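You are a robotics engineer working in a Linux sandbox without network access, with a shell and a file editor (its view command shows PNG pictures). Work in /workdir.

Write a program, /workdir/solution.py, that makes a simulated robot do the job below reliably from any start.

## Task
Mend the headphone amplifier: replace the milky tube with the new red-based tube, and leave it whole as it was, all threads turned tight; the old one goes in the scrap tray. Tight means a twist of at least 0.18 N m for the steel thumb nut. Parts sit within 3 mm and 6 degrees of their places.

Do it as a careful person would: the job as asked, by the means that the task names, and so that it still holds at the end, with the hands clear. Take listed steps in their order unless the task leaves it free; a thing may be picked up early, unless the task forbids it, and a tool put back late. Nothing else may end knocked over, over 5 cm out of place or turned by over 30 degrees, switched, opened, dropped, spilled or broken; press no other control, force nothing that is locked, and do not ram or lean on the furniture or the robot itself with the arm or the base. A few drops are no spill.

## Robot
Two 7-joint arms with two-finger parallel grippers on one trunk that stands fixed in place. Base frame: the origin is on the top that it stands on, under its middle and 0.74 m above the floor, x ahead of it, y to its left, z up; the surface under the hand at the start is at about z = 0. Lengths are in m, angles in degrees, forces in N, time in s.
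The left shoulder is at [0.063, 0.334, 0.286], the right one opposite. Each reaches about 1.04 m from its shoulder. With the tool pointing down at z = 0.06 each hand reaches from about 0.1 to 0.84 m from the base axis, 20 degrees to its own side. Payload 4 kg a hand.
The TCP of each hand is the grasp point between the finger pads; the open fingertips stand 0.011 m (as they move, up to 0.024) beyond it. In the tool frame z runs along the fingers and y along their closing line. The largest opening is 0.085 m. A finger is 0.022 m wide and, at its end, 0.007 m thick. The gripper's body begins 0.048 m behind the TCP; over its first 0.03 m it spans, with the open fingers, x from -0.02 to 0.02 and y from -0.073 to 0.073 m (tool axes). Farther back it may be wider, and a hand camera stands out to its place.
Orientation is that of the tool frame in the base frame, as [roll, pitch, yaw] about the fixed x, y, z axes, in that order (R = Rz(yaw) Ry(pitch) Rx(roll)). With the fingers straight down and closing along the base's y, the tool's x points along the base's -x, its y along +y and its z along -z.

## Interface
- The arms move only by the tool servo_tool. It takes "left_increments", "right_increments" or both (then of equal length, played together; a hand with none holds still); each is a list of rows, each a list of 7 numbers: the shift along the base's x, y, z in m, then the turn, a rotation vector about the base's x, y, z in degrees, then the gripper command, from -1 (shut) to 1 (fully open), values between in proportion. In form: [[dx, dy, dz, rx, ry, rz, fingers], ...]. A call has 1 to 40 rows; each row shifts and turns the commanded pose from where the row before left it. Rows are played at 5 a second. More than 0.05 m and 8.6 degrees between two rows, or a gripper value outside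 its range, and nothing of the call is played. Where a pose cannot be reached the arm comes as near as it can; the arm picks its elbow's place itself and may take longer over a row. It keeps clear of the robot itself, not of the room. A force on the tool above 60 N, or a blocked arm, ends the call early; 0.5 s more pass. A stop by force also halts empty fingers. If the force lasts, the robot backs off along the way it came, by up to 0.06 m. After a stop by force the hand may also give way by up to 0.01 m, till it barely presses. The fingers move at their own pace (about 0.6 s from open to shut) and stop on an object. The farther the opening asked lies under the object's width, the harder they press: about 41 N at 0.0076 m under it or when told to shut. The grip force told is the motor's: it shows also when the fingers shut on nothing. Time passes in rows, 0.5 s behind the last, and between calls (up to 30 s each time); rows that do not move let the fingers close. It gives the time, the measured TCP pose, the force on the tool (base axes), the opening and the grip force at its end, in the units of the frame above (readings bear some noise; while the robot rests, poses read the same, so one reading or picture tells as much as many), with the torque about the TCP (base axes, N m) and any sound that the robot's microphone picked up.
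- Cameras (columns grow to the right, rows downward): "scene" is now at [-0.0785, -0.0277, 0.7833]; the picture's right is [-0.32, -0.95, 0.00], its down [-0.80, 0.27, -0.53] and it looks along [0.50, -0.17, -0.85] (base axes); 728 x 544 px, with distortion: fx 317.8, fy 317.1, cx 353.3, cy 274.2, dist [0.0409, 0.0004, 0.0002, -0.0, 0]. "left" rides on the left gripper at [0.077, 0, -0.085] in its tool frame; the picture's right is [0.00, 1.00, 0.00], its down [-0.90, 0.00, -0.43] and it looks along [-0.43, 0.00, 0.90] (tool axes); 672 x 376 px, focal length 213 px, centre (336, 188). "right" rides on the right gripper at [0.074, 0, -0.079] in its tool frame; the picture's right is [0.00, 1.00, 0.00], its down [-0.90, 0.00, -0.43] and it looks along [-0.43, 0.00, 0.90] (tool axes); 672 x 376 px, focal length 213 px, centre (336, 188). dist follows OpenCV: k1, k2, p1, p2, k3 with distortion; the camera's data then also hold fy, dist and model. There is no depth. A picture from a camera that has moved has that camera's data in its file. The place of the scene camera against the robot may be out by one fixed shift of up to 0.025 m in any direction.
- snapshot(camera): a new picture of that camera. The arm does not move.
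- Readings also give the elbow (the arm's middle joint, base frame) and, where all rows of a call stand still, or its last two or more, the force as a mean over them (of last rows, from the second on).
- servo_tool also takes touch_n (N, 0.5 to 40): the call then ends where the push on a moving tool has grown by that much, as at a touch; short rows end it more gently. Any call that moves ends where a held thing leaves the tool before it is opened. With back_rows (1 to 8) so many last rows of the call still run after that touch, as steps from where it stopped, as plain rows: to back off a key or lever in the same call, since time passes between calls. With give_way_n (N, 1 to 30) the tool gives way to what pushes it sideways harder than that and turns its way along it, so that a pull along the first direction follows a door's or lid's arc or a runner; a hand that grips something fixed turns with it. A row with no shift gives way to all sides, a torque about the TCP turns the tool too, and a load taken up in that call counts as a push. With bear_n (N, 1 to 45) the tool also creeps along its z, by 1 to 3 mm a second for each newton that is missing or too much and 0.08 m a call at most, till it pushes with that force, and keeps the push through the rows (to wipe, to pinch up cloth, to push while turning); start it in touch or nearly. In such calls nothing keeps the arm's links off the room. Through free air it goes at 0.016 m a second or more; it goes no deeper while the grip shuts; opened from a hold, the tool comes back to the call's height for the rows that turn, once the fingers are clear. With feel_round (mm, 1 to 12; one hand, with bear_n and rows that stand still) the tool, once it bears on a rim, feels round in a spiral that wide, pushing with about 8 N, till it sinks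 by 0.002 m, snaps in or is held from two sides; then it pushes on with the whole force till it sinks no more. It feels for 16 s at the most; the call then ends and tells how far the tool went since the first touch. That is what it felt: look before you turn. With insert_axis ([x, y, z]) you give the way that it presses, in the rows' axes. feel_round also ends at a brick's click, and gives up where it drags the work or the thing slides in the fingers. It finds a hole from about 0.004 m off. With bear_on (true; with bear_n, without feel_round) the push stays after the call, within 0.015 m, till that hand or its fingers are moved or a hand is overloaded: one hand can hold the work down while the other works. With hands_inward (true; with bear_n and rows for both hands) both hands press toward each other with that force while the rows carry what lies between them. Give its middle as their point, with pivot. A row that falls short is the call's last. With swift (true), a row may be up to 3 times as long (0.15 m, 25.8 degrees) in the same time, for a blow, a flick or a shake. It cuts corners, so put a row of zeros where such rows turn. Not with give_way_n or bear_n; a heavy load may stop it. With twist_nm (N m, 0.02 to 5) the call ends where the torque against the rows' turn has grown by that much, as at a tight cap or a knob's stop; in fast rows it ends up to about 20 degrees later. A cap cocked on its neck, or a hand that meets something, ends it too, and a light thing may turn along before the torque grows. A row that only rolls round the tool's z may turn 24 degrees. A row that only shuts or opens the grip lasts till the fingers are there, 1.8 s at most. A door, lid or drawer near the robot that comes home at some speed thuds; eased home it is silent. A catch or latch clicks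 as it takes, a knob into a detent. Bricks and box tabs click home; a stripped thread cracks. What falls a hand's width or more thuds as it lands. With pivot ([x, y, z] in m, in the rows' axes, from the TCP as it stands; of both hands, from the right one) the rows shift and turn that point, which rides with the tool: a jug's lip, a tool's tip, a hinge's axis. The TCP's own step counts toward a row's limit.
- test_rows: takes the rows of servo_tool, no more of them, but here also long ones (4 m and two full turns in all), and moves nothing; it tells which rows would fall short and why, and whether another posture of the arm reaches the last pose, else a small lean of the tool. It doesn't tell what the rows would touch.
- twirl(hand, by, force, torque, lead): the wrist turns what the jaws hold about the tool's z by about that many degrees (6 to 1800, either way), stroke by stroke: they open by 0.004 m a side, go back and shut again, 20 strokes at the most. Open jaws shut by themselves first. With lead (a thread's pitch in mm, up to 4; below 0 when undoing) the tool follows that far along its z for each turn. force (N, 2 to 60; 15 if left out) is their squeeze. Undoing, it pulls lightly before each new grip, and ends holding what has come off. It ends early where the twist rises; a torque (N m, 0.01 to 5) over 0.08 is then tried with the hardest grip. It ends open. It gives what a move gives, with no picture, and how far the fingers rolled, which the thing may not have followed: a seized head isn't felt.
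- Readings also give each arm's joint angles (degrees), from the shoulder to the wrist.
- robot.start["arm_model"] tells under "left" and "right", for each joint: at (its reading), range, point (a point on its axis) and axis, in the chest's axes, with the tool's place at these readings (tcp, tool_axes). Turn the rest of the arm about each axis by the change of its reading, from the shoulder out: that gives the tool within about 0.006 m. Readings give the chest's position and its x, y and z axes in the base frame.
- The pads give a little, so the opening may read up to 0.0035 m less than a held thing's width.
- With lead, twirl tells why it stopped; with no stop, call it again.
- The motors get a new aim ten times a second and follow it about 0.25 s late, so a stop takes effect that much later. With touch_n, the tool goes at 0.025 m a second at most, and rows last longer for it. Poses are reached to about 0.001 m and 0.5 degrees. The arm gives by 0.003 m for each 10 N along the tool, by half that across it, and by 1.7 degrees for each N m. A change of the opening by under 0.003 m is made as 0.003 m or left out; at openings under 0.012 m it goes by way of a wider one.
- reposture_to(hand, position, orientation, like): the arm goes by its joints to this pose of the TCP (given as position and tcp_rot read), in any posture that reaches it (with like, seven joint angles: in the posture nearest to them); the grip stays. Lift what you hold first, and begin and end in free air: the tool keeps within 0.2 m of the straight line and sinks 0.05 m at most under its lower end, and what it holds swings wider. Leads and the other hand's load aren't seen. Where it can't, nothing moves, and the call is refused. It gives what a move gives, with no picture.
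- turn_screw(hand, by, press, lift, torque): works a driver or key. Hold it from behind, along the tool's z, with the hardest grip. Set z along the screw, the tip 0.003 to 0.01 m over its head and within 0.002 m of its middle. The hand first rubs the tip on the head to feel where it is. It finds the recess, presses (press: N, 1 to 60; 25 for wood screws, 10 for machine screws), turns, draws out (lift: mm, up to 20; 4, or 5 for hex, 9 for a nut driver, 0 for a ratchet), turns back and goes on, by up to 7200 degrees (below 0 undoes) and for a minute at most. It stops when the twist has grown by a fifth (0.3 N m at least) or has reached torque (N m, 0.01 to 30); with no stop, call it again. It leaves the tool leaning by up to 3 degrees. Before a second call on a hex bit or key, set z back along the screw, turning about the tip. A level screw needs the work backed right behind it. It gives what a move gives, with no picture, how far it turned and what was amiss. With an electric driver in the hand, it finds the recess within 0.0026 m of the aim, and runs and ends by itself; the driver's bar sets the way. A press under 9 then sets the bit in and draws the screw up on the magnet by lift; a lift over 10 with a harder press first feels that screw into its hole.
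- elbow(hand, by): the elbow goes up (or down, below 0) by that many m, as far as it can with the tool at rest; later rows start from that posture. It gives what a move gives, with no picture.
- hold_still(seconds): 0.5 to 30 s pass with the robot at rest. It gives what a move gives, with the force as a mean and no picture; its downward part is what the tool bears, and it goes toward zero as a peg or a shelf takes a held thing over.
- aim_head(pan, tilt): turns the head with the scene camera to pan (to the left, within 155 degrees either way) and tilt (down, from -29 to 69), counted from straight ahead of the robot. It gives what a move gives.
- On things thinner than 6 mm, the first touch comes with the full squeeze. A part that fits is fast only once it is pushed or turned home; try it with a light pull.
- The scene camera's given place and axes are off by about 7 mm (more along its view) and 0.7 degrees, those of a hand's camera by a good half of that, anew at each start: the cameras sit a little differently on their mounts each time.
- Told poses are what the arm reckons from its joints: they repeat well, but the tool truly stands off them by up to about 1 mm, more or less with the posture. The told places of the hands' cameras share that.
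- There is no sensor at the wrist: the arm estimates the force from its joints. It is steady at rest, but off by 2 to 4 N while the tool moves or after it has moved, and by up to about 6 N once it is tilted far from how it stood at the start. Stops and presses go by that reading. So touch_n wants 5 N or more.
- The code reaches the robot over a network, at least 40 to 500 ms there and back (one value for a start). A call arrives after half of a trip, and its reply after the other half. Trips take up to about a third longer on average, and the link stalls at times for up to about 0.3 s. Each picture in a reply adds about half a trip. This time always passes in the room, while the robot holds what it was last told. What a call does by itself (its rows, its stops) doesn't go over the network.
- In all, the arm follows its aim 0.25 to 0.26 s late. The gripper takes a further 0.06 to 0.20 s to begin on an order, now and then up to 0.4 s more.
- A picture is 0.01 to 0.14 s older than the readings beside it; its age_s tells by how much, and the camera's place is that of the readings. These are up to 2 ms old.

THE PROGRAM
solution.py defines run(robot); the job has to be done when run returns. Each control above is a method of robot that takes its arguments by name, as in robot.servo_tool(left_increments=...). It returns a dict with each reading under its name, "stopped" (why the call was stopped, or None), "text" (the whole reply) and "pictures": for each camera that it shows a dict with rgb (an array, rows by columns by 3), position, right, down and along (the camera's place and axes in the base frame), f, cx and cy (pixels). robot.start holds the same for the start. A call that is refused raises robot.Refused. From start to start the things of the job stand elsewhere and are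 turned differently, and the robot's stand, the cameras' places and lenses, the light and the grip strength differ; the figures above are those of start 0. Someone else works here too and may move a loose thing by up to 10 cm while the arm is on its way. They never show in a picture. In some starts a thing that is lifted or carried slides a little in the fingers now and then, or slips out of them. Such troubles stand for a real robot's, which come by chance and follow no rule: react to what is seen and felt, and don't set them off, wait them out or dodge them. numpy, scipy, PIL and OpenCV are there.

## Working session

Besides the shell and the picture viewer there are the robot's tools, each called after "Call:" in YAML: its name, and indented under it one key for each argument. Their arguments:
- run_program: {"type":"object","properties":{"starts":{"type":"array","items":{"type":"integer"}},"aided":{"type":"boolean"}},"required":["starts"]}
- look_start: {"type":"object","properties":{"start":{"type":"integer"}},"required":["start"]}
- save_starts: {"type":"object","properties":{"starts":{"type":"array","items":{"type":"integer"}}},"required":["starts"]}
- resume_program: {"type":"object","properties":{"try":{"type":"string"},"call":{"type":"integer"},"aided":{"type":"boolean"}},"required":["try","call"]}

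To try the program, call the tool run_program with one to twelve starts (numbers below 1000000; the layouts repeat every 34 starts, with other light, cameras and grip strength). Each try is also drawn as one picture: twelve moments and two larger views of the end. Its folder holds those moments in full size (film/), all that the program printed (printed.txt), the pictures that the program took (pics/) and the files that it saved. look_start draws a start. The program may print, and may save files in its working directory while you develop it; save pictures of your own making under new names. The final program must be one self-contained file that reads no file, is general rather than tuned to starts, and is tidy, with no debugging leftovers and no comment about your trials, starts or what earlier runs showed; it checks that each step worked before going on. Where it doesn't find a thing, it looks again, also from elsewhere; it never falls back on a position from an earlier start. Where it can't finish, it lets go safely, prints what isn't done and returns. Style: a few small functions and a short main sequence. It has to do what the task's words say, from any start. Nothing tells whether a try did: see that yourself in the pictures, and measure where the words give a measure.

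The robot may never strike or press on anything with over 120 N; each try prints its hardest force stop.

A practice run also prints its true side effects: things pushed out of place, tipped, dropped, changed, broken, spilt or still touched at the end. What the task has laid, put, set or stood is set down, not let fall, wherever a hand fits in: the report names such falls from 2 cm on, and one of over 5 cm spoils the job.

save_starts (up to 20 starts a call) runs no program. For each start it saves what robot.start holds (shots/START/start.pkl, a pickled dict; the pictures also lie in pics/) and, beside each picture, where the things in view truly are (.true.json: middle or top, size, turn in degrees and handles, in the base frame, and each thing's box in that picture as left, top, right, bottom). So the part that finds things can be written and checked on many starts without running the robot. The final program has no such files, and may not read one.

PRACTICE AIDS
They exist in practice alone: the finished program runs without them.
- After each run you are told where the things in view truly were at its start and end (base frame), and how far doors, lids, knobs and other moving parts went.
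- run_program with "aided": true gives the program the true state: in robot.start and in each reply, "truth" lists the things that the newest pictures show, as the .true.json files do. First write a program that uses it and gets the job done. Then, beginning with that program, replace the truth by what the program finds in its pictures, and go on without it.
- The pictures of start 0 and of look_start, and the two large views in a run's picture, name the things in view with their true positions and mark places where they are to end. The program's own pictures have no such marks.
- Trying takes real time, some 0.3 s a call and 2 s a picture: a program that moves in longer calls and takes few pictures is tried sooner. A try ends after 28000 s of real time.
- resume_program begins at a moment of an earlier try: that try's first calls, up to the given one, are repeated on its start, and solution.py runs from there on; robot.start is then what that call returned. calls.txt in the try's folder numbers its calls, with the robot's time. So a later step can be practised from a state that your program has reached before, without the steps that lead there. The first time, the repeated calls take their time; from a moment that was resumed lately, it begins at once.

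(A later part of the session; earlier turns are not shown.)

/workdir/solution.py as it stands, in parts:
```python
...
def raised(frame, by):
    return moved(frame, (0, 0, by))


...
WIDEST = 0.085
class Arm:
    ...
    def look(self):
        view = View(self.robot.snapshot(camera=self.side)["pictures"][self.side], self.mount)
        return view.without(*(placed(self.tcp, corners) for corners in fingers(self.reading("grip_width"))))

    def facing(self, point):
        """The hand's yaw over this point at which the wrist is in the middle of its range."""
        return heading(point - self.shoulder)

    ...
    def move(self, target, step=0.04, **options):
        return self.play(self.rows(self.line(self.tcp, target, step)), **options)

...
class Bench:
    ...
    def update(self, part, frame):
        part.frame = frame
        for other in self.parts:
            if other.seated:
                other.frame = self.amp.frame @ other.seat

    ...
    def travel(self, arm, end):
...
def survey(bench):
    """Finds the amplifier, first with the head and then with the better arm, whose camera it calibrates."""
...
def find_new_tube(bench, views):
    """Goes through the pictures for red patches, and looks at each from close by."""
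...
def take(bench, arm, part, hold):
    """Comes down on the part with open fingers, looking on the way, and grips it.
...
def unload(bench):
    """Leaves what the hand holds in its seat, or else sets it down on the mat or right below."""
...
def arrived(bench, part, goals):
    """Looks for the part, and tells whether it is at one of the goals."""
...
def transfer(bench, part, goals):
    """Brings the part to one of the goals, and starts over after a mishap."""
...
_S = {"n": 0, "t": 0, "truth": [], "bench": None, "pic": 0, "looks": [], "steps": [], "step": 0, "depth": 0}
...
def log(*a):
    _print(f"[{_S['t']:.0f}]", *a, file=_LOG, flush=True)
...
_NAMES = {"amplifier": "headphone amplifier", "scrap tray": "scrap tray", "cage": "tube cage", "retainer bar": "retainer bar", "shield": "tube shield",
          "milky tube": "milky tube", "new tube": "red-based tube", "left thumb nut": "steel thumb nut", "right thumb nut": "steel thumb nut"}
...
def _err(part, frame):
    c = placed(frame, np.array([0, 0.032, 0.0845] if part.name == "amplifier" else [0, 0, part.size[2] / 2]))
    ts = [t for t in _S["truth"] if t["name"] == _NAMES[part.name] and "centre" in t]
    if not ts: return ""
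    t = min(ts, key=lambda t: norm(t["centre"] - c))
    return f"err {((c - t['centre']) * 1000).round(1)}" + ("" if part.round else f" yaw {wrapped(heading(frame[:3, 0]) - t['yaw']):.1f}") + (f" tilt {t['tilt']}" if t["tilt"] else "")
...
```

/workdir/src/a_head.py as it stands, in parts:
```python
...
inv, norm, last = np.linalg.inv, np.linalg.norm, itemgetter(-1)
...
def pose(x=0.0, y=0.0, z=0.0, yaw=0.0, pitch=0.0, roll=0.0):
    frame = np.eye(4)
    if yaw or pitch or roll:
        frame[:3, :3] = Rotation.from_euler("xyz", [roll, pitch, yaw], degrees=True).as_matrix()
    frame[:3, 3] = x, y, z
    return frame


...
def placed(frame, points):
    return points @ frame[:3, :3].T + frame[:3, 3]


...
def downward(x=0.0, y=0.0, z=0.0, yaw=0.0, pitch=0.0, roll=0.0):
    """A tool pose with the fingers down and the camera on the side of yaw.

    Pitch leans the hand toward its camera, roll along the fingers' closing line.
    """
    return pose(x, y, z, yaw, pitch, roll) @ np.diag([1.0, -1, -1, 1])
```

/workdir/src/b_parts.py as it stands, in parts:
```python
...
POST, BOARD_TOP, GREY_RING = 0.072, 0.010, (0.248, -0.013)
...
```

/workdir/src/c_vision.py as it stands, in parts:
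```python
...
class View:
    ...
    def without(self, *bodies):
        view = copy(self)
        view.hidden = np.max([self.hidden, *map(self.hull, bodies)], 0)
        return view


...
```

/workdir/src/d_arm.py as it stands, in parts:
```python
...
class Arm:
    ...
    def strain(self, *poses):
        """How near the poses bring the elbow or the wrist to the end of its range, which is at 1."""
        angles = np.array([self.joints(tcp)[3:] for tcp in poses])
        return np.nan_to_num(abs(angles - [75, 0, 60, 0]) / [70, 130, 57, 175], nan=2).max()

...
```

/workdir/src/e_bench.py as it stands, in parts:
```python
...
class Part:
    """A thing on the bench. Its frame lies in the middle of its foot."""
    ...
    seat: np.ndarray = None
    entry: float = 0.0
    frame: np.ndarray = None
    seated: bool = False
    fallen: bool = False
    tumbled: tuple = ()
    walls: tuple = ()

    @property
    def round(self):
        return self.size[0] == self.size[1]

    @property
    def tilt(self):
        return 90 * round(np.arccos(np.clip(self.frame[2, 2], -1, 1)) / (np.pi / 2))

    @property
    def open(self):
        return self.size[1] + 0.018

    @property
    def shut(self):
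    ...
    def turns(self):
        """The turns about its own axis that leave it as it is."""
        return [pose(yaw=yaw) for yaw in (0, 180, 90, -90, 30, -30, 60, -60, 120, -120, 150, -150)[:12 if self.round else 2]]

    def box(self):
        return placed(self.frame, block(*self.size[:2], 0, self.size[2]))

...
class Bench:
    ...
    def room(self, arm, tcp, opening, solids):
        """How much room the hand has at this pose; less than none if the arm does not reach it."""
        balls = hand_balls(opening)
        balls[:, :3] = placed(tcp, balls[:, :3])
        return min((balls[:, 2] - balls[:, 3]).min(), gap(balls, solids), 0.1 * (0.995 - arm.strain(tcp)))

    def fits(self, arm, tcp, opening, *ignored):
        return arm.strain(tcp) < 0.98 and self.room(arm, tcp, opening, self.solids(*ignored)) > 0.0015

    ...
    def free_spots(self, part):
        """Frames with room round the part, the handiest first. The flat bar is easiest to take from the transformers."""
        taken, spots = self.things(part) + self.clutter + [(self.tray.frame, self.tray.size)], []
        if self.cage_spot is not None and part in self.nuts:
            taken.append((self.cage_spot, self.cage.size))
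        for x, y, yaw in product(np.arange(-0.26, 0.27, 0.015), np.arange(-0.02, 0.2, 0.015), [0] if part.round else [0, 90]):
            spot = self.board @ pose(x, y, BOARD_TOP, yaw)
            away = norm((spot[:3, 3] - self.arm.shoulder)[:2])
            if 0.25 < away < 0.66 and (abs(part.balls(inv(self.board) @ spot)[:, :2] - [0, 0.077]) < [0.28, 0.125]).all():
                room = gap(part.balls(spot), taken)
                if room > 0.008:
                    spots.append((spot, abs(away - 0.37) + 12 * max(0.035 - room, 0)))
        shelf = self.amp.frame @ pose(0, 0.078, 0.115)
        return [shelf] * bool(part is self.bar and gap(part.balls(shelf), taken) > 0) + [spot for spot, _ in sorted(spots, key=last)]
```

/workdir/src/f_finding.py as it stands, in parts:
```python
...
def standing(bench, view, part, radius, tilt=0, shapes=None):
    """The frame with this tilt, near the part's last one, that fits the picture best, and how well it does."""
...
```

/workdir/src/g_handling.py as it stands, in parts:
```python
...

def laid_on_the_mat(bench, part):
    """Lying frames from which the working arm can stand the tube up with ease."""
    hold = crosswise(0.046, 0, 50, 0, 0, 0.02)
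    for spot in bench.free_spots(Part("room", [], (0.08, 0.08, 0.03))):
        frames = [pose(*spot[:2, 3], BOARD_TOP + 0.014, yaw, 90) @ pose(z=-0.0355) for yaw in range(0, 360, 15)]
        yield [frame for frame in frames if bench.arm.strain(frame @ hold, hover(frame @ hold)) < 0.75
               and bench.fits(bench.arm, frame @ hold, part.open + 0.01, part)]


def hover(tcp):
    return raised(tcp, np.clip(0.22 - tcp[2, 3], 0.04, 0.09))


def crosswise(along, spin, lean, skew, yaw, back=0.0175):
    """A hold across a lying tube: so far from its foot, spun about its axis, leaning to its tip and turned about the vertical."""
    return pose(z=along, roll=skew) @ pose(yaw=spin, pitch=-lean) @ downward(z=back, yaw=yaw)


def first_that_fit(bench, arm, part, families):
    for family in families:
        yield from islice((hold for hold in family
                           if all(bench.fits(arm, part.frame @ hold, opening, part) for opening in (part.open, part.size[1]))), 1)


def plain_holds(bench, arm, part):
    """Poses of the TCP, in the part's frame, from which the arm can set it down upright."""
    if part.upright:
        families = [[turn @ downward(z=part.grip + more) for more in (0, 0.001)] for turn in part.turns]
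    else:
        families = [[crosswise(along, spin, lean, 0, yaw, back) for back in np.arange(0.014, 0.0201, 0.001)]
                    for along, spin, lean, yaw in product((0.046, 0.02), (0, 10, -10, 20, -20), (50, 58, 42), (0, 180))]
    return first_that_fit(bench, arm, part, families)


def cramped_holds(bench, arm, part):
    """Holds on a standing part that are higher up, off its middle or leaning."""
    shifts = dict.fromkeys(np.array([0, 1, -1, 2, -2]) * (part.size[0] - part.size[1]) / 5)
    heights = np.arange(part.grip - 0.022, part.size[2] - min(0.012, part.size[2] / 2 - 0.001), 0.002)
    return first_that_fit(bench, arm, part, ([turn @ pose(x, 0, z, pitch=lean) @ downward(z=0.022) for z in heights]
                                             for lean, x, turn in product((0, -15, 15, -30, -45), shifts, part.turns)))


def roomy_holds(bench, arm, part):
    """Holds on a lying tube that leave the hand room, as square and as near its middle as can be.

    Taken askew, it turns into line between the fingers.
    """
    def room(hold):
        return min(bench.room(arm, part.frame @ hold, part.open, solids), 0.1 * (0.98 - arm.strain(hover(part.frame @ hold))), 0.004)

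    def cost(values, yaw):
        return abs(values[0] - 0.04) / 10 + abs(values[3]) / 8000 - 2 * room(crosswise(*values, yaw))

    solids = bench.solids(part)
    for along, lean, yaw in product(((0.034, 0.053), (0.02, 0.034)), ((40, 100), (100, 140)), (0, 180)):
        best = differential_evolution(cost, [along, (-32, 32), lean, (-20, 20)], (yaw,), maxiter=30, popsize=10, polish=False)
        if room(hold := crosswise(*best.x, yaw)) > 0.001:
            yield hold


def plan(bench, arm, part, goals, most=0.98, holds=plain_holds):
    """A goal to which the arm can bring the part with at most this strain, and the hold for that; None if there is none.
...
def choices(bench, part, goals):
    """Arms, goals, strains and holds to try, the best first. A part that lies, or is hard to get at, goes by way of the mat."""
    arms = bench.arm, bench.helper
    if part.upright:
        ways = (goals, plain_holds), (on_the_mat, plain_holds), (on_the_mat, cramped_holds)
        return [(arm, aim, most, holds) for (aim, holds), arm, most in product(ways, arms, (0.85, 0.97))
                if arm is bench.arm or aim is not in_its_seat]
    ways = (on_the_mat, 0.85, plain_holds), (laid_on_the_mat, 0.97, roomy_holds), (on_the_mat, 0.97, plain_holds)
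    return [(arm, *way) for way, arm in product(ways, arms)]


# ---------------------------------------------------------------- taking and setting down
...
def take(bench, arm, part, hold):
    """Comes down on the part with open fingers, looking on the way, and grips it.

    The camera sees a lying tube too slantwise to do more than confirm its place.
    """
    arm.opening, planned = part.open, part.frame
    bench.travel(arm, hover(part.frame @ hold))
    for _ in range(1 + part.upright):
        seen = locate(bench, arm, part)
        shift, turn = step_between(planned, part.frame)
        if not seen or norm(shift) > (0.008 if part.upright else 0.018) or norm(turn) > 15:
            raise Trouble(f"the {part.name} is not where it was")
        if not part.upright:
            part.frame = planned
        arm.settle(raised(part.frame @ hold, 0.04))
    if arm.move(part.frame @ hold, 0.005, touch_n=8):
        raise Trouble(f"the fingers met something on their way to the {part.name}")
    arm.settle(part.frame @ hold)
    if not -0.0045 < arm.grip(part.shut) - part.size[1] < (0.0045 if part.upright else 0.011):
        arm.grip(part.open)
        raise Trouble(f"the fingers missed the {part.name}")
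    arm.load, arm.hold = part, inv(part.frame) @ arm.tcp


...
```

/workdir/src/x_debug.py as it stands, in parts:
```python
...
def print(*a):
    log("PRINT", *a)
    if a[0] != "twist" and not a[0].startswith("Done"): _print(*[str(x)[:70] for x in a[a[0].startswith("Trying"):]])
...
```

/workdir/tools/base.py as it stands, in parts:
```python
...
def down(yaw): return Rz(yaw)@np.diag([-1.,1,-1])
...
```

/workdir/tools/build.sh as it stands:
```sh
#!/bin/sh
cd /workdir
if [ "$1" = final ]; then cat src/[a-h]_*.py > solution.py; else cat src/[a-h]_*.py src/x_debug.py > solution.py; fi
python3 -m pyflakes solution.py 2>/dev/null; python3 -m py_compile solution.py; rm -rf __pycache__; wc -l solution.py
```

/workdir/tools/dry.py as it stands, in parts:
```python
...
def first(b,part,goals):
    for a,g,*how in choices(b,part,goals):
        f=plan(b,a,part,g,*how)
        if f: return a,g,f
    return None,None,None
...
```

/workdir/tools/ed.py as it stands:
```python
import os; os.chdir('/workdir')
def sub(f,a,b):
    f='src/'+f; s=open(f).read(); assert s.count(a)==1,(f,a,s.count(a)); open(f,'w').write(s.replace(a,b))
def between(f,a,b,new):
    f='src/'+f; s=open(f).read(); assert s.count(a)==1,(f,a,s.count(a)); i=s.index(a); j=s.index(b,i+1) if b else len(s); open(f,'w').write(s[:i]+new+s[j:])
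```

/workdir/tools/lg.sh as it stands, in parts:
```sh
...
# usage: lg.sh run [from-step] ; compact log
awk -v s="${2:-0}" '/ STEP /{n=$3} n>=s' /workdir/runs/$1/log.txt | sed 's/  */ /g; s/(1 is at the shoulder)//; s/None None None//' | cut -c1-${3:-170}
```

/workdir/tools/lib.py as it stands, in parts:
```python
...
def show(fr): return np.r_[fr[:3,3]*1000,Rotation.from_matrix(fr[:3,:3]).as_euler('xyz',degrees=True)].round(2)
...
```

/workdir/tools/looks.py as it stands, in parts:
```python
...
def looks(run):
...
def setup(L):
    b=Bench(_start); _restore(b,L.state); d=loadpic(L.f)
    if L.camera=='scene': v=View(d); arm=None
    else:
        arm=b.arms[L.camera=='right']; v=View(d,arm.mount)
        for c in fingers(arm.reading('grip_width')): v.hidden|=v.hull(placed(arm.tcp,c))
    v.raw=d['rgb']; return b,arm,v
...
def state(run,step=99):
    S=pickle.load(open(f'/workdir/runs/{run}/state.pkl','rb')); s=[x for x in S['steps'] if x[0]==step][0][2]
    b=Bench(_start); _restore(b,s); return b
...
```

```bash
cd /workdir && python3 - <<'E'
exec(open('tools/ed.py').read())
sub('e_bench.py','''    @property
    def open(self):''','''    @property
    def upright(self):
        return self.tilt == 0

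    @property
    def open(self):''')
between('g_handling.py','def laid_on_the_mat','def hover','''def laid_on_the_mat(bench, part):
    """Lying frames from which the working arm can stand the part up with ease."""
    hold, foot = crosswise(waists(part)[0], 0, 50, 0, 0, 0.02), pose(z=-part.size[2] / 2)
    for spot in bench.free_spots(Part("room", [], (0.08, 0.08, 0.03))):
        frames = [pose(*spot[:2, 3], BOARD_TOP + part.size[0] / 2 + 0.001, yaw, 90) @ foot for yaw in range(0, 360, 15)]
        yield [frame @ turn for frame in frames if bench.arm.strain(frame @ hold, hover(frame @ hold)) < 0.75
               and bench.fits(bench.arm, frame @ hold, part.open + 0.01, part) for turn in part.turns[:12 if part.tilt == 180 else 1]]


def waists(part):
    """How far from its foot a round part is taken in order to tip it up, and where else if there is no room."""
    return list(dict.fromkeys(max(share * part.size[2], 0.014) for share in (0.65, 0.28)))


''')
sub('g_handling.py','"""A hold across a lying tube: so far','"""A hold across a round part: so far')
between('g_handling.py','def plain_holds','def cramped_holds','''def plain_holds(bench, arm, part):
    """Poses of the TCP, in the part's frame, from which the arm can set it down upright, or lying if it is upside down."""
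    if part.upright:
        return first_that_fit(bench, arm, part, ([turn @ downward(z=part.grip + more) for more in (0, 0.001)] for turn in part.turns))
    if part.tilt == 90:
        ways = product(waists(part), (0, 10, -10, 20, -20), (50, 58, 42), (0, 180))
    else:
        ways = product([part.size[2] - waists(part)[0]], range(0, 360, 30), (130,), (0, 180))
    return first_that_fit(bench, arm, part, ([crosswise(along, spin, lean, 0, yaw, back) for back in np.arange(0.014, 0.0201, 0.001)]
                                             for along, spin, lean, yaw in ways))


''')
sub('g_handling.py','"""Holds on a lying tube that','"""Holds on a lying part that')
sub('g_handling.py','abs(values[0] - 0.04) / 10','abs(values[0] - 0.56 * part.size[2]) / 10')
sub('g_handling.py','''product(((0.034, 0.053), (0.02, 0.034)), ((40''','''product(np.multiply([(0.48, 0.75), (0.28, 0.48)], part.size[2]), ((40''')
sub('g_handling.py','''    ways = (on_the_mat, 0.85, plain_holds), (laid_on_the_mat, 0.97, roomy_holds), (on_the_mat, 0.97, plain_holds)
''','''    ways = (on_the_mat, 0.85, plain_holds), (laid_on_the_mat, 0.97, roomy_holds), (on_the_mat, 0.97, plain_holds)
    if part.tilt == 180:
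        ways = (laid_on_the_mat, 0.85, plain_holds), (laid_on_the_mat, 0.97, plain_holds)
''')
sub('g_handling.py','The camera sees a lying tube too','The camera sees a lying part too')
sub('e_bench.py','''                if room > 0.008:
                    spots.append((spot, abs(away - 0.37) + 12 * max(0.035 - room, 0)))
''','''                crosses = part in self.nuts and (abs(np.linspace(part.seat[:2, 3], (x, y)) - [0, 0.08]) < [0.1, 0.05]).all(1).any()
                if room > 0.008:
                    spots.append((spot, abs(away - 0.37) + 12 * max(0.035 - room, 0) + 0.3 * crosses))
''')
sub('e_bench.py','''"""Frames with room round the part, the handiest first. The flat bar is easiest to take from the transformers."""''','''"""Frames with room round the part, the handiest first.

        The flat bar is easiest to take from the transformers. The nuts are not carried over the gaps round these.
        """''')
E
tools/build.sh; cat > /tmp/t4.py <<'E'
exec(open('/workdir/tools/looks.py').read())
import time
for run in ('047_start42','047_start45','047_start44'):
    b=state(run,4)
    for a in b.arms: a.can_follow=lambda c:True
    b.use=lambda arm:None
    print(run,'cage',show(inv(b.board)@b.cage_spot).round(),'tube',show(inv(b.board)@b.new.frame).round()[:2])
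    for p in b.nuts:
        g,h=plan(b,b.arm,p,on_the_mat,0.85); p.seated=False; p.frame=g; print('  ',p.name,show(inv(b.board)@g).round(), round(norm((g[:3,3]-b.arm.shoulder)[:2]),2))
    for p in (b.cage,b.bar,b.shield):
        g,h=plan(b,b.arm,p,on_the_mat,0.85); p.seated=False; p.frame=g; print('  ',p.name,show(inv(b.board)@g).round())
for run,ns in (('047_start42',(16,62,63,72,73,90,91,92,104,121,122,123,139,140,141)),('047_start45',(19,64,65,66,67,68))):
    Ls=looks(run)
    for n in ns:
        L=Ls[n-1]; b,arm,v=setup(L); p=b.nuts[1]; v=v.without(b.nuts[0].box())
        t=[t for t in L.truth if t['name']=='steel thumb nut' and t['tilt']>20]; t0=time.time()
        rs=[standing(b,v,p,0.13,*w) for w in ((),*p.tumbled)]
        print(run[-2:],n,t and t[0]['tilt'],[(round(s,2),round(norm((placed(f,np.array([0,0,.0075]))-t[0]['centre']))*1000,1) if t else 0) for f,s in rs],round(time.time()-t0,1))
E
python3 /tmp/t4.py
```

```text
1377 solution.py
047_start42 cage [175.  55.  10.   0.   0.  90.] tube [-211.  129.]
   left thumb nut [-260.  175.   10.    0.    0.    0.] 0.38
   right thumb nut [265.  70.  10.   0.   0.   0.] 0.34
   cage [175.  55.  10.   0.   0.  90.]
   retainer bar [  0.  78. 115.   0.   0.   0.]
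   shield [-140.  175.   10.    0.    0.    0.]
047_start45 cage [115. 160.  10.   0.   0.  -0.] tube [-213.  175.]
   left thumb nut [-170.  100.   10.    0.    0.   -0.] 0.34
   right thumb nut [160.  -5.  10.   0.   0.  -0.] 0.6
   cage [115. 160.  10.   0.   0.  -0.]
   retainer bar [  0.  78. 115.   0.   0.  -0.]
   shield [-140.  175.   10.    0.    0.   -0.]
047_start44 cage [175.  55.  10.   0.   0. -90.] tube [270. 132.]
   left thumb nut [265.  55.  10.   0.   0.  -0.] 0.39
   right thumb nut [265. 175.  10.   0.   0. 180.] 0.47
   cage [175.  55.  10.   0.   0. -90.]
   retainer bar [  0.  78. 115.   0.   0.  -0.]
   shield [ 85. 175.  10.   0.   0.  -0.]
42 16 180 [(np.float64(0.61), np.float64(1.7)), (np.float64(0.19), np.float64(166.7)), (np.float64(0.73), np.float64(0.9))] 1.2
42 62 180 [(np.float64(0.65), np.float64(1.4)), (np.float64(0.41), np.float64(18.0)), (np.float64(0.77), np.float64(0.6))] 0.8
42 63 180 [(np.float64(0.45), np.float64(2.1)), (np.float64(0.36), np.float64(7.2)), (np.float64(0.57), np.float64(0.6))] 0.8
42 72 158 [(np.float64(0.32), np.float64(6.4)), (np.float64(0.47), np.float64(138.1)), (np.float64(0.3), np.float64(7.7))] 1.2
42 73 158 [(np.float64(0.44), np.float64(5.3)), (np.float64(0.45), np.float64(99.7)), (np.float64(0.45), np.float64(4.7))] 1.1
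42 90 180 [(np.float64(0.63), np.float64(1.6)), (np.float64(0.22), np.float64(8.6)), (np.float64(0.69), np.float64(0.5))] 1.0
42 91 180 [(np.float64(0.59), np.float64(2.2)), (np.float64(0.26), np.float64(5.8)), (np.float64(0.77), np.float64(0.6))] 0.5
42 92 180 [(np.float64(0.6), np.float64(2.0)), (np.float64(0.38), np.float64(6.0)), (np.float64(0.63), np.float64(0.6))] 0.5
42 104 153 [(np.float64(0.36), np.float64(7.2)), (np.float64(0.47), np.float64(105.0)), (np.float64(0.29), np.float64(6.2))] 1.7
42 121 180 [(np.float64(0.63), np.float64(2.1)), (np.float64(0.36), np.float64(7.9)), (np.float64(0.71), np.float64(0.8))] 0.5
42 122 180 [(np.float64(0.57), np.float64(2.1)), (np.float64(0.44), np.float64(7.6)), (np.float64(0.52), np.float64(0.6))] 0.8
42 123 180 [(np.float64(0.64), np.float64(3.3)), (np.float64(0.37), np.float64(133.7)), (np.float64(0.65), np.float64(1.2))] 0.6
42 139 180 [(np.float64(0.62), np.float64(1.5)), (np.float64(0.27), np.float64(5.2)), (np.float64(0.7), np.float64(0.7))] 0.5
42 140 180 [(np.float64(0.63), np.float64(1.5)), (np.float64(0.24), np.float64(5.7)), (np.float64(0.68), np.float64(0.7))] 0.9
42 141 180 [(np.float64(0.62), np.float64(2.5)), (np.float64(0.4), np.float64(5.5)), (np.float64(0.63), np.float64(0.7))] 0.9
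45 19 90 [(np.float64(0.26), np.float64(103.3)), (np.float64(0.32), np.float64(64.3)), (np.float64(0.29), np.float64(52.5))] 1.2
45 64 90 [(np.float64(0.2), np.float64(54.6)), (np.float64(0.33), np.float64(21.0)), (np.float64(0.17), np.float64(57.4))] 1.3
45 65 90 [(np.float64(0.19), np.float64(105.2)), (np.float64(0.35), np.float64(106.2)), (np.float64(0.21), np.float64(107.4))] 1.7
45 66 90 [(np.float64(0.17), np.float64(106.0)), (np.float64(0.44), np.float64(117.0)), (np.float64(0.21), np.float64(106.4))] 1.1
45 67 90 [(np.float64(0.21), np.float64(103.8)), (np.float64(0.24), np.float64(102.1)), (np.float64(0.19), np.float64(112.3))] 1.0
45 68 90 [(np.float64(0.28), np.float64(101.3)), (np.float64(0.5), np.float64(101.0)), (np.float64(0.27), np.float64(102.4))] 1.0
```

```bash
cd /workdir && cat tools/build.sh && cat > src/y_lab.py <<'E'


# ================================================================ drop experiments
_TRUE = True
_rng = np.random.default_rng()
def _truth_of(bench, part):
    twins = [t.frame[:3, 3] for t in bench.parts if t.shapes is part.shapes and t is not part]
    ts = [t for t in _S["truth"] if t["name"] == _NAMES[part.name] and "centre" in t and all(norm((t["centre"] - w)[:2]) > 0.015 for w in twins)]
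    return ts[0] if ts else None
_locate = locate
def locate(bench, arm, part, radius=0.13):
    if not (_TRUE and part.fallen and not part.seated):
        r = _locate(bench, arm, part, radius)
        if part.fallen:
            t = _truth_of(bench, part); log("   LOC", part.name, r, part.tilt, t and t["tilt"], _err(part, part.frame))
        return r
    view = arm.look(); t = _truth_of(bench, part)
    if t is None: return False
    tilt = 90 * round(t["tilt"] / 90); mid = pose(z=part.size[2] / 2)
    if tilt != part.tilt or norm((part.frame @ mid)[:3, 3] - t["centre"]) > 0.008:
        part.frame = pose(*t["centre"], 0, tilt) @ inv(mid)
    frame, sup = standing(bench, view, part, 0.015 + part.size[2] / 2 * (tilt == 90), tilt, dict(part.tumbled).get(tilt))
    ok = norm((frame @ mid)[:3, 3] - t["centre"]) < 0.005
    if ok: bench.update(part, frame)
    log("   LOC", part.name, ok, tilt, t["tilt"], round(sup, 2))
    return ok
def lab_drop(bench, part, lo, hi):
    arm = bench.arm
    goal, hold = plan(bench, arm, part, on_the_mat)
    take(bench, arm, part, hold)
    arm.move(raised(arm.tcp, 0.025), 0.004)
    seat = bench.amp.frame @ part.seat; way = (goal[:3, 3] - seat[:3, 3]) * [1, 1, 0]; way /= norm(way)
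    d = _rng.uniform(lo, hi); p = seat[:3, 3] + way * (d - 0.04)
    bench.travel(arm, downward(*p[:2], 0.195 + part.grip, arm.facing(p)))
    arm.load = None; part.fallen = True; part.frame = pose(*(p + way * 0.04)[:2], 0)
    g = 2 * arm.opening / WIDEST - 1; arm.opening = part.open
    row = [float(x) for x in way * 0.02] + [0, 0, 0]
    arm.reply = bench.robot.servo_tool(**{arm.side + "_increments": [row + [g]] + [row + [2 * part.open / WIDEST - 1]] * 4})
    bench.robot.hold_still(seconds=1)
    for k in range(2):
        with suppress(Trouble):
            if arrived(bench, part, on_the_mat): break
    t = _truth_of(bench, part)
    log("LAB dropped", part.name, round(d * 1000), "->", t and t["tilt"], t and (placed(inv(bench.board), np.array(t["centre"])) * 1000).round())
    transfer(bench, part, on_the_mat)
    t = _truth_of(bench, part); log("LAB recovered", part.name, t and t["tilt"])
def lab(bench, parts, n, lo, hi):
    parts = list(parts)
    for k in range(n):
        if parts:
            part = parts[k % len(parts)]
            try: lab_drop(bench, part, lo, hi)
            except (Trouble, TypeError) as e:
                log("LAB failed", part.name, e); parts.remove(part)
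                with suppress(Trouble): unload(bench)
def mend(bench):
    find_new_tube(bench, survey(bench))
    transfer(bench, bench.new, on_the_mat)
    bench.cage_spot, _ = plan(bench, bench.arm, bench.cage, on_the_mat) or (None, None)
    for part in bench.nuts: transfer(bench, part, on_the_mat)
    lab(bench, bench.nuts, 6, 0.015, 0.06)
    for part in (bench.cage, bench.bar, bench.shield): transfer(bench, part, on_the_mat)
    lab(bench, [bench.shield], 4, 0.06, 0.17)
def print(*a): log("PRINT", *a)
E
tools/build.sh; cat src/y_lab.py >> solution.py; python3 -c "import ast;ast.parse(open('solution.py').read())"
```

```text
#!/bin/sh
cd /workdir
if [ "$1" = final ]; then cat src/[a-h]_*.py > solution.py; else cat src/[a-h]_*.py src/x_debug.py > solution.py; fi
python3 -m pyflakes solution.py 2>/dev/null; python3 -m py_compile solution.py; rm -rf __pycache__; wc -l solution.py
1377 solution.py
```

Call:
run_program:
  starts: [0,1,2,3,4,10,11,12]
  aided: true

```text
start 0: the program ran to its end; ended at 2376 s after 1030 calls; force stops 0; side effects: none; picture: runs/048_start0/film.png
truly, at the start (base frame, m): tube shield middle [0.366, -0.129, 0.097], turned 135.0 degrees; tube cage middle [0.366, -0.129, 0.105], turned 135.0 degrees; output tube middle [0.395, -0.159, 0.096], turned 135.0 degrees; output tube middle [0.336, -0.1, 0.096], turned 135.0 degrees; red-based tube middle [0.315, 0.068, 0.014], turned -23.0 degrees; steel thumb nut middle [0.416, -0.18, 0.158], turned 135.0 degrees; steel thumb nut middle [0.315, -0.078, 0.158], turned 135.0 degrees; scrap top [0.525, -0.278, 0.014], turned 135.0 degrees; headphone amplifier middle [0.343, -0.152, 0.085], turned 135.0 degrees; blue tape carton middle [0.279, -0.583, 0.009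], turned 132.0 degrees; scrap tray middle [0.525, -0.278, 0.023], turned 135.0 degrees; red tape carton middle [0.389, -0.7, 0.009], turned 139.0 degrees; black project board middle [0.311, -0.184, 0.011], turned 135.0 degrees
truly, at the end (base frame, m): tube shield middle [0.434, -0.244, 0.045], turned 135.0 degrees; retainer bar middle [0.31, -0.185, 0.118], turned 135.0 degrees; tube cage middle [0.203, -0.044, 0.056], turned -135.0 degrees; output tube middle [0.395, -0.16, 0.096], turned 135.0 degrees; output tube middle [0.335, -0.1, 0.096], turned 135.0 degrees; red-based tube middle [0.425, -0.394, 0.046], turned -90.0 degrees; steel thumb nut middle [0.13, 0.01, 0.018], turned -151.0 degrees; milky tube middle [0.365, -0.13, 0.096], turned 135.0 degrees; scrap top [0.539, -0.26, 0.014], turned 123.0 degrees; blue tape carton middle [0.279, -0.583, 0.009], turned 132.0 degrees; red tape carton middle [0.389, -0.7, 0.009], turned 139.0 degrees
end 25 cpu 330

start 1: the program ran to its end; ended at 1517 s after 728 calls; force stops 0; side effects: none; picture: runs/048_start1/film.png
truly, at the start (base frame, m): tube shield middle [0.183, -0.1, 0.097], turned -90.0 degrees; tube cage middle [0.183, -0.1, 0.105], turned -90.0 degrees; red-based tube middle [0.197, -0.302, 0.024], turned 46.0 degrees; steel thumb nut middle [0.183, -0.028, 0.158], turned -90.0 degrees; steel thumb nut middle [0.183, -0.172, 0.158], turned -90.0 degrees; scrap top [0.175, 0.118, 0.014], turned -90.0 degrees; blue tape carton middle [0.565, 0.16, 0.009], turned -93.0 degrees; amp leaflet middle [0.539, -0.575, 0.133], turned -88.0 degrees; headphone amplifier middle [0.215, -0.1, 0.085], turned -90.0 degrees; black project board middle [0.26, -0.1, 0.011],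 turned -90.0 degrees
truly, at the end (base frame, m): tube shield middle [0.207, -0.049, 0.139], turned -94.0 degrees; retainer bar middle [0.259, -0.1, 0.118], turned -90.0 degrees; tube cage middle [0.343, -0.215, 0.056], turned -90.0 degrees; output tube middle [0.182, -0.058, 0.096], turned -90.0 degrees; output tube middle [0.182, -0.142, 0.096], turned -90.0 degrees; red-based tube middle [0.357, 0.116, 0.046], turned 122.0 degrees; steel thumb nut middle [0.26, 0.083, 0.018], turned 100.0 degrees; steel thumb nut middle [0.178, -0.23, 0.018], turned -3.0 degrees; milky tube middle [0.182, -0.1, 0.096], turned -90.0 degrees; scrap top [0.175, 0.118, 0.014], turned -90.0 degrees; yellow band t-shirt middle [0.273, -0.665, 0.035], its own corners (two of the hem, then the upper outer ends) [[0.193, -0.659, 0.002], [0.272, -0.639, 0.001], [0.291, -0.763, 0.001], [0.213, -0.592, 0.003]], the middle of its top edge [0.366, -0.717, 0.002], 18% lying open; small brown tray middle [0.098, -0.768, 0.009], turned -90.0 degrees; blue patch plug middle [0.02, 0.607, 0.006], turned 0.0 degrees; orange patch lead middle [0.07, 0.563, 0.003]; blue patch plug middle [-0.02, 0.607, 0.006], turned 0.0 degrees; blue patch lead middle [0.0, 0.507, 0.003]
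end 15 cpu 102

start 2: the program ran to its end; ended at 2028 s after 812 calls; force stops 0; side effects: none; picture: runs/048_start2/film.png
truly, at the start (base frame, m): tube shield middle [0.233, 0.25, 0.097], turned -90.0 degrees; tube cage middle [0.233, 0.25, 0.105], turned -90.0 degrees; red-based tube middle [0.139, -0.001, 0.014], turned -43.0 degrees; steel thumb nut middle [0.233, 0.322, 0.158], turned -90.0 degrees; steel thumb nut middle [0.233, 0.178, 0.158], turned -90.0 degrees; scrap top [0.225, 0.468, 0.014], turned -90.0 degrees; headphone amplifier middle [0.265, 0.25, 0.085], turned -90.0 degrees; black project board middle [0.31, 0.25, 0.011], turned -90.0 degrees; amp leaflet middle [0.582, -0.185, 0.133], turned -89.0 degrees; scrap tray middle [0.225, 0.468, 0.023], turned -90.0 degrees
truly, at the end (base frame, m): tube shield middle [0.292, 0.139, 0.118], turned -106.0 degrees; retainer bar middle [0.31, 0.251, 0.118], turned -89.0 degrees; tube cage middle [0.288, 0.076, 0.056], turned -180.0 degrees; output tube middle [0.232, 0.291, 0.096], turned -90.0 degrees; output tube middle [0.232, 0.207, 0.096], turned -90.0 degrees; red-based tube middle [0.407, -0.013, 0.046], turned 144.0 degrees; steel thumb nut middle [0.267, 0.279, 0.072], turned -90.0 degrees; steel thumb nut middle [0.287, -0.014, 0.018], turned -105.0 degrees; milky tube middle [0.232, 0.249, 0.096], turned -90.0 degrees; scrap top [0.225, 0.468, 0.014], turned -90.0 degrees; orange patch plug middle [0.1, 0.813, 0.006], turned 0.0 degrees; white patch plug middle [0.0, 0.813, 0.006], turned 0.0 degrees; scrap tray middle [0.225, 0.468, 0.023], turned -90.0 degrees; blue patch lead middle [0.05, 0.857, 0.003]; white patch plug middle [-0.04, 0.813, 0.006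], turned 0.0 degrees; small brown tray middle [0.148, -0.418, 0.009], turned -90.0 degrees
end 17 cpu 586

start 3: the program ran to its end; ended at 1316 s after 613 calls; force stops 0; side effects: none; picture: runs/048_start3/film.png
truly, at the start (base frame, m): tube shield middle [0.183, -0.1, 0.097], turned -90.0 degrees; tube cage middle [0.183, -0.1, 0.105], turned -90.0 degrees; red-based tube middle [0.087, -0.117, 0.014], turned 140.0 degrees; steel thumb nut middle [0.183, -0.028, 0.158], turned -90.0 degrees; steel thumb nut middle [0.183, -0.172, 0.158], turned -90.0 degrees; scrap top [0.175, 0.118, 0.014], turned -90.0 degrees; amp leaflet middle [0.518, -0.476, 0.133], turned -92.0 degrees; blue tape carton middle [0.565, 0.16, 0.009], turned -93.0 degrees; red tape carton middle [0.57, 0.32, 0.009], turned -86.0 degrees; yellow band t-shirt middle [0.273, -0.665, 0.035], its own corners (two of the hem, then the upper outer ends) [[0.193, -0.659, 0.002], [0.272, -0.639, 0.001], [0.291, -0.763, 0.001], [0.213, -0.592, 0.003]], the middle of its top edge [0.366, -0.717, 0.002], 18% lying open; headphone amplifier middle [0.215, -0.1, 0.085], turned -90.0 degrees
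truly, at the end (base frame, m): tube shield middle [0.284, 0.116, 0.029], turned 90.0 degrees; retainer bar middle [0.26, -0.101, 0.118], turned -90.0 degrees; tube cage middle [0.344, -0.217, 0.056], turned -90.0 degrees; output tube middle [0.182, -0.059, 0.096], turned -90.0 degrees; output tube middle [0.182, -0.143, 0.096], turned -90.0 degrees; red-based tube middle [0.359, 0.115, 0.046], turned 53.0 degrees; steel thumb nut middle [0.225, 0.037, 0.023], turned -7.0 degrees; steel thumb nut middle [0.185, -0.312, 0.02], turned -73.0 degrees; milky tube middle [0.182, -0.101, 0.096], turned -90.0 degrees; scrap top [0.175, 0.116, 0.014], turned -90.0 degrees; purple patch plug middle [0.12, 0.607, 0.006], turned 0.0 degrees; yellow band t-shirt middle [0.273, -0.665, 0.035], its own corners (two of the hem, then the upper outer ends) [[0.193, -0.659, 0.002], [0.272, -0.639, 0.001], [0.291, -0.763, 0.001], [0.213, -0.592, 0.003]], the middle of its top edge [0.366, -0.717, 0.002], 18% lying open; purple patch plug middle [0.16, 0.607, 0.006], turned 0.0 degrees; small brown tray middle [0.098, -0.768, 0.009], turned -90.0 degrees; blue patch plug middle [0.02, 0.607, 0.006], turned 0.0 degrees; orange patch lead middle [0.07, 0.563, 0.003]
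end 15 cpu 380

start 4: the program ran to its end; ended at 2305 s after 894 calls; force stops 0; side effects: none; picture: runs/048_start4/film.png
truly, at the start (base frame, m): tube shield middle [0.366, -0.129, 0.097], turned 135.0 degrees; tube cage middle [0.366, -0.129, 0.105], turned 135.0 degrees; output tube middle [0.395, -0.159, 0.096], turned 135.0 degrees; output tube middle [0.336, -0.1, 0.096], turned 135.0 degrees; red-based tube middle [0.326, 0.056, 0.014], turned 32.0 degrees; steel thumb nut middle [0.416, -0.18, 0.158], turned 135.0 degrees; steel thumb nut middle [0.315, -0.078, 0.158], turned 135.0 degrees; scrap top [0.525, -0.278, 0.014], turned 135.0 degrees; headphone amplifier middle [0.343, -0.152, 0.085], turned 135.0 degrees; black project board middle [0.311, -0.184, 0.011], turned 135.0 degrees; scrap tray middle [0.525, -0.278, 0.023], turned 135.0 degrees
truly, at the end (base frame, m): tube shield middle [0.386, -0.185, 0.14], turned 50.0 degrees; retainer bar middle [0.31, -0.186, 0.118], turned 135.0 degrees; tube cage middle [0.202, -0.045, 0.056], turned -135.0 degrees; output tube middle [0.395, -0.161, 0.096], turned 135.0 degrees; output tube middle [0.336, -0.101, 0.096], turned 135.0 degrees; red-based tube middle [0.423, -0.396, 0.046], turned 139.0 degrees; steel thumb nut middle [0.421, -0.259, 0.023], turned -77.0 degrees; steel thumb nut middle [0.032, 0.052, 0.008], turned 48.0 degrees; milky tube middle [0.366, -0.131, 0.096], turned 135.0 degrees; scrap top [0.538, -0.287, 0.014], turned 142.0 degrees; blue tape carton middle [0.279, -0.583, 0.009], turned 132.0 degrees; red tape carton middle [0.389, -0.7, 0.009], turned 139.0 degrees
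end 21 cpu 652

start 10: the program ran to its end; ended at 1491 s after 659 calls; force stops 0; side effects: none; picture: runs/048_start10/film.png
truly, at the start (base frame, m): tube shield middle [0.233, 0.25, 0.097], turned -90.0 degrees; tube cage middle [0.233, 0.25, 0.105], turned -90.0 degrees; output tube middle [0.233, 0.292, 0.096], turned -90.0 degrees; output tube middle [0.233, 0.208, 0.096], turned -90.0 degrees; red-based tube middle [0.074, -0.073, 0.014], turned -141.0 degrees; steel thumb nut middle [0.233, 0.322, 0.158], turned -90.0 degrees; steel thumb nut middle [0.233, 0.178, 0.158], turned -90.0 degrees; scrap top [0.225, 0.468, 0.014], turned -90.0 degrees; headphone amplifier middle [0.265, 0.25, 0.085], turned -90.0 degrees; scrap tray middle [0.225, 0.468, 0.023], turned -90.0 degrees; black project board middle [0.31, 0.25, 0.011], turned -90.0 degrees; red tape carton middle [0.62, 0.67, 0.009], turned -86.0 degrees; amp leaflet middle [0.593, -0.15, 0.133], turned -90.0 degrees; blue tape carton middle [0.615, 0.51, 0.009], turned -93.0 degrees; orange cloth middle [0.36, 0.884, 0.018], its own corners [[0.347, 0.892, 0.001], [0.29, 0.798, 0.002], [0.383, 0.879, 0.003], [0.404, 1.013, -0.001]], 29% lying open
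truly, at the end (base frame, m): tube shield middle [0.289, 0.0, 0.048], turned -127.0 degrees; retainer bar middle [0.31, 0.25, 0.118], turned -89.0 degrees; tube cage middle [0.393, 0.12, 0.056], turned -90.0 degrees; output tube middle [0.232, 0.291, 0.096], turned -90.0 degrees; output tube middle [0.233, 0.207, 0.096], turned -90.0 degrees; red-based tube middle [0.362, -0.016, 0.046], turned -77.0 degrees; steel thumb nut middle [0.269, 0.303, 0.072], turned 94.0 degrees; steel thumb nut middle [0.253, 0.059, 0.018], turned -95.0 degrees; milky tube middle [0.233, 0.249, 0.096], turned -90.0 degrees; scrap top [0.225, 0.468, 0.014], turned -90.0 degrees; orange patch plug middle [0.1, 0.813, 0.006], turned 0.0 degrees; orange patch plug middle [0.14, 0.813, 0.006], turned 0.0 degrees; white patch plug middle [0.0, 0.813, 0.006], turned 0.0 degrees; scrap tray middle [0.225, 0.468, 0.023], turned -90.0 degrees; blue patch lead middle [0.05, 0.857, 0.003]; purple patch lead middle [0.19, 0.858, 0.003]
end 24 cpu 538

start 11: the program ran to its end; ended at 1343 s after 473 calls; force stops 0; side effects: ta nut1 on the floor; picture: runs/048_start11/film.png
truly, at the start (base frame, m): tube shield middle [0.183, -0.1, 0.097], turned -90.0 degrees; tube cage middle [0.183, -0.1, 0.105], turned -90.0 degrees; output tube middle [0.183, -0.058, 0.096], turned -90.0 degrees; red-based tube middle [0.216, -0.37, 0.024], turned -70.0 degrees; steel thumb nut middle [0.183, -0.028, 0.158], turned -90.0 degrees; steel thumb nut middle [0.183, -0.172, 0.158], turned -90.0 degrees; scrap top [0.175, 0.118, 0.014], turned -90.0 degrees; blue tape carton middle [0.565, 0.16, 0.009], turned -93.0 degrees; amp leaflet middle [0.53, -0.491, 0.133], turned -92.0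 degrees; headphone amplifier middle [0.215, -0.1, 0.085], turned -90.0 degrees; red tape carton middle [0.57, 0.32, 0.009], turned -86.0 degrees
truly, at the end (base frame, m): tube shield middle [0.253, 0.063, 0.029], turned 174.0 degrees; retainer bar middle [0.26, -0.1, 0.118], turned -90.0 degrees; tube cage middle [0.343, -0.215, 0.056], turned -90.0 degrees; output tube middle [0.182, -0.058, 0.096], turned -90.0 degrees; output tube middle [0.183, -0.142, 0.096], turned -90.0 degrees; red-based tube middle [0.359, 0.116, 0.046], turned -104.0 degrees; steel thumb nut middle [0.358, -0.004, 0.018], turned -135.0 degrees; milky tube middle [0.182, -0.1, 0.096], turned -90.0 degrees; scrap top [0.172, 0.122, 0.014], turned -90.0 degrees; yellow band t-shirt middle [0.273, -0.665, 0.035], its own corners (two of the hem, then the upper outer ends) [[0.193, -0.659, 0.002], [0.272, -0.639, 0.001], [0.291, -0.763, 0.001], [0.213, -0.592, 0.003]], the middle of its top edge [0.366, -0.717, 0.002], 18% lying open; purple patch plug middle [0.16, 0.607, 0.006], turned 0.0 degrees; small brown tray middle [0.098, -0.768, 0.009], turned -90.0 degrees; blue patch plug middle [0.02, 0.607, 0.006], turned 0.0 degrees; orange patch lead middle [0.07, 0.563, 0.003]; blue patch plug middle [-0.02, 0.607, 0.006], turned 0.0 degrees; orange patch plug middle [0.09, 0.463, 0.006], turned 0.0 degrees
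end 18 cpu 618

start 12: the program ran to its end; ended at 1905 s after 853 calls; force stops 0; side effects: none; picture: runs/048_start12/film.png
truly, at the start (base frame, m): tube shield middle [0.183, -0.1, 0.097], turned -90.0 degrees; tube cage middle [0.183, -0.1, 0.105], turned -90.0 degrees; red-based tube middle [0.191, -0.301, 0.024], turned -2.0 degrees; steel thumb nut middle [0.183, -0.028, 0.158], turned -90.0 degrees; steel thumb nut middle [0.183, -0.172, 0.158], turned -90.0 degrees; scrap top [0.175, 0.118, 0.014], turned -90.0 degrees; amp leaflet middle [0.53, -0.487, 0.133], turned -91.0 degrees; blue tape carton middle [0.565, 0.16, 0.009], turned -93.0 degrees; headphone amplifier middle [0.215, -0.1, 0.085], turned -90.0 degrees; yellow band t-shirt middle [0.273, -0.665, 0.035], its own corners (two of the hem, then the upper outer ends) [[0.193, -0.659, 0.002], [0.272, -0.639, 0.001], [0.291, -0.763, 0.001], [0.213, -0.592, 0.003]], the middle of its top edge [0.366, -0.717, 0.002], 18% lying open
truly, at the end (base frame, m): tube shield middle [0.233, 0.03, 0.04], turned -67.0 degrees; retainer bar middle [0.261, -0.1, 0.118], turned -90.0 degrees; tube cage middle [0.343, -0.215, 0.056], turned -90.0 degrees; output tube middle [0.183, -0.058, 0.096], turned -90.0 degrees; output tube middle [0.183, -0.142, 0.096], turned -90.0 degrees; red-based tube middle [0.359, 0.114, 0.046], turned -94.0 degrees; steel thumb nut middle [0.213, 0.037, 0.018], turned -172.0 degrees; steel thumb nut middle [0.182, -0.239, 0.018], turned -73.0 degrees; milky tube middle [0.183, -0.1, 0.096], turned -90.0 degrees; scrap top [0.175, 0.118, 0.014], turned -90.0 degrees; yellow band t-shirt middle [0.273, -0.665, 0.035], its own corners (two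 of the hem, then the upper outer ends) [[0.193, -0.659, 0.002], [0.272, -0.639, 0.001], [0.291, -0.763, 0.001], [0.213, -0.592, 0.003]], the middle of its top edge [0.366, -0.717, 0.002], 18% lying open; small brown tray middle [0.098, -0.768, 0.009], turned -90.0 degrees; blue patch plug middle [0.02, 0.607, 0.006], turned 0.0 degrees; orange patch lead middle [0.07, 0.563, 0.003]; blue patch plug middle [-0.02, 0.607, 0.006], turned 0.0 degrees; blue patch lead middle [0.0, 0.507, 0.003]
end 21 cpu 162
```

```bash
cd /workdir && for s in 0 1 2 3 4 10 11 12; do echo "== $s"; grep "LAB\|PRINT\|Traceback\|Error" runs/048_start$s/log.txt | sed 's/  */ /g; s/PRINT Trying again: //; s/ thumb nut//; s/^\[[0-9]*\] //' | uniq -c | sed 's/^ *1 //; s/^ *//' | cut -c1-70 | tr '\n' ';'; echo; done
```

```text
== 0
LAB dropped left 19 -> 0 [-129. 25. 18.];there is no way to move the left;LAB recovered left 0;LAB dropped right 26 -> 0 [ 88. 7. 159.];LAB recovered right 0;LAB failed left cannot unpack non-iterable NoneType object;LAB dropped right 28 -> 90 [125. 5. 23.];LAB recovered right 0;LAB dropped right 16 -> 0 [155. 3. 18.];LAB recovered right 0;LAB dropped right 27 -> 0 [ 88. 4. 159.];LAB recovered right 0;LAB dropped shield 127 -> 90 [-159. 65. 29.];LAB recovered shield 0;LAB dropped shield 125 -> 90 [-162. 69. 29.];LAB recovered shield 0;LAB dropped shield 73 -> 0 [-58. 33. 97.];LAB recovered shield 0;LAB dropped shield 101 -> 82 [-129. 32. 45.];the shield is not where it was;11 the shield was not found;LAB failed shield the shield could not be put on the mat;
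== 1
LAB dropped left 16 -> 180 [-183. 77. 18.];12 there is no way to move the left;LAB failed left the left thumb nut could not be put on the mat;LAB dropped right 58 -> 0 [130. -4. 18.];there is no way to move the right;LAB recovered right 0;LAB failed right cannot unpack non-iterable NoneType object;LAB dropped shield 100 -> 45 [-51. 24. 139.];the shield is not where it was;11 the shield was not found;LAB failed shield the shield could not be put on the mat;
== 2
LAB dropped left 49 -> 90 [-29. 35. 72.];12 there is no way to move the left;LAB failed left the left thumb nut could not be put on the mat;LAB dropped right 42 -> 90 [377. 106. 13.];9 there is no way to move the right;LAB failed right the right thumb nut could not be put on the mat;LAB dropped shield 148 -> 52 [111. 59. 118.];the shield is not where it was;11 the shield was not found;LAB failed shield the shield could not be put on the mat;
== 3
LAB dropped left 48 -> 90 [-138. 41. 23.];there is no way to move the left;11 the fingers met something on their way to the left;LAB failed left the left thumb nut could not be put on the mat;LAB dropped right 17 -> 25 [212. 2. 20.];there is no way to move the right;LAB recovered right 25;LAB failed right cannot unpack non-iterable NoneType object;LAB dropped shield 147 -> 90 [-163. 343. 19.];10 the fingers met something on their way to the shield;LAB failed shield the shield could not be put on the mat;
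== 4
LAB dropped left 44 -> 90 [-131. 51. 23.];12 there is no way to move the left;LAB failed left the left thumb nut could not be put on the mat;LAB dropped right 20 -> 180 [196. 56. 18.];LAB recovered right 0;LAB dropped right 17 -> 180 [364. 108. 8.];12 there is no way to move the right;LAB failed right the right thumb nut could not be put on the mat;LAB dropped shield 165 -> 0 [-109. 127. 48.];LAB recovered shield 0;LAB dropped shield 95 -> 53 [-54. 24. 140.];the shield is not where it was;11 the shield was not found;LAB failed shield the shield could not be put on the mat;
== 10
LAB dropped left 54 -> 0 [-32. 5. 159.];LAB recovered left 0;LAB dropped right 51 -> 0 [157. -14. 18.];LAB recovered right 0;LAB dropped left 47 -> 0 [-28. 0. 159.];LAB recovered left 0;LAB dropped right 40 -> 180 [190. 20. 18.];12 there is no way to move the right;LAB failed right the right thumb nut could not be put on the mat;LAB dropped left 27 -> 0 [-51. -3. 159.];LAB recovered left 0;LAB dropped left 35 -> 90 [-54. 36. 72.];12 there is no way to move the left;LAB failed left the left thumb nut could not be put on the mat;LAB dropped shield 95 -> 0 [86. 21. 97.];LAB recovered shield 0;LAB dropped shield 111 -> 90 [148. 74. 29.];LAB recovered shield 0;LAB dropped shield 99 -> 0 [101. 24. 97.];LAB recovered shield 0;LAB dropped shield 143 -> 0 [150. 34. 48.];LAB recovered shield 0;
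== 11
LAB dropped left 27 -> 90 [-140. 35. 23.];the left slipped out of the fingers;8 there is no way to move the left;LAB failed left the left thumb nut could not be put on the mat;LAB dropped right 23 -> 90 [ 995. -253. -727.];there is no way to move the right;11 the right was not found;LAB failed right the right thumb nut could not be put on the mat;LAB dropped shield 166 -> 0 [-138. 84. 48.];LAB recovered shield 0;LAB dropped shield 132 -> 90 [-162. 70. 29.];12 there is no way to move the shield;LAB failed shield the shield could not be put on the mat;
== 12
LAB dropped left 40 -> 180 [-137. 29. 18.];12 there is no way to move the left;LAB failed left the left thumb nut could not be put on the mat;LAB dropped right 29 -> 0 [146. -1. 18.];LAB recovered right 0;LAB dropped right 37 -> 180 [139. -1. 18.];12 there is no way to move the right;LAB failed right the right thumb nut could not be put on the mat;LAB dropped shield 113 -> 90 [-232. 14. 33.];LAB recovered shield 0;LAB dropped shield 89 -> 72 [-130. 49. 40.];there is no way to move the shield;11 the shield was not found;LAB failed shield the shield could not be put on the mat;
```

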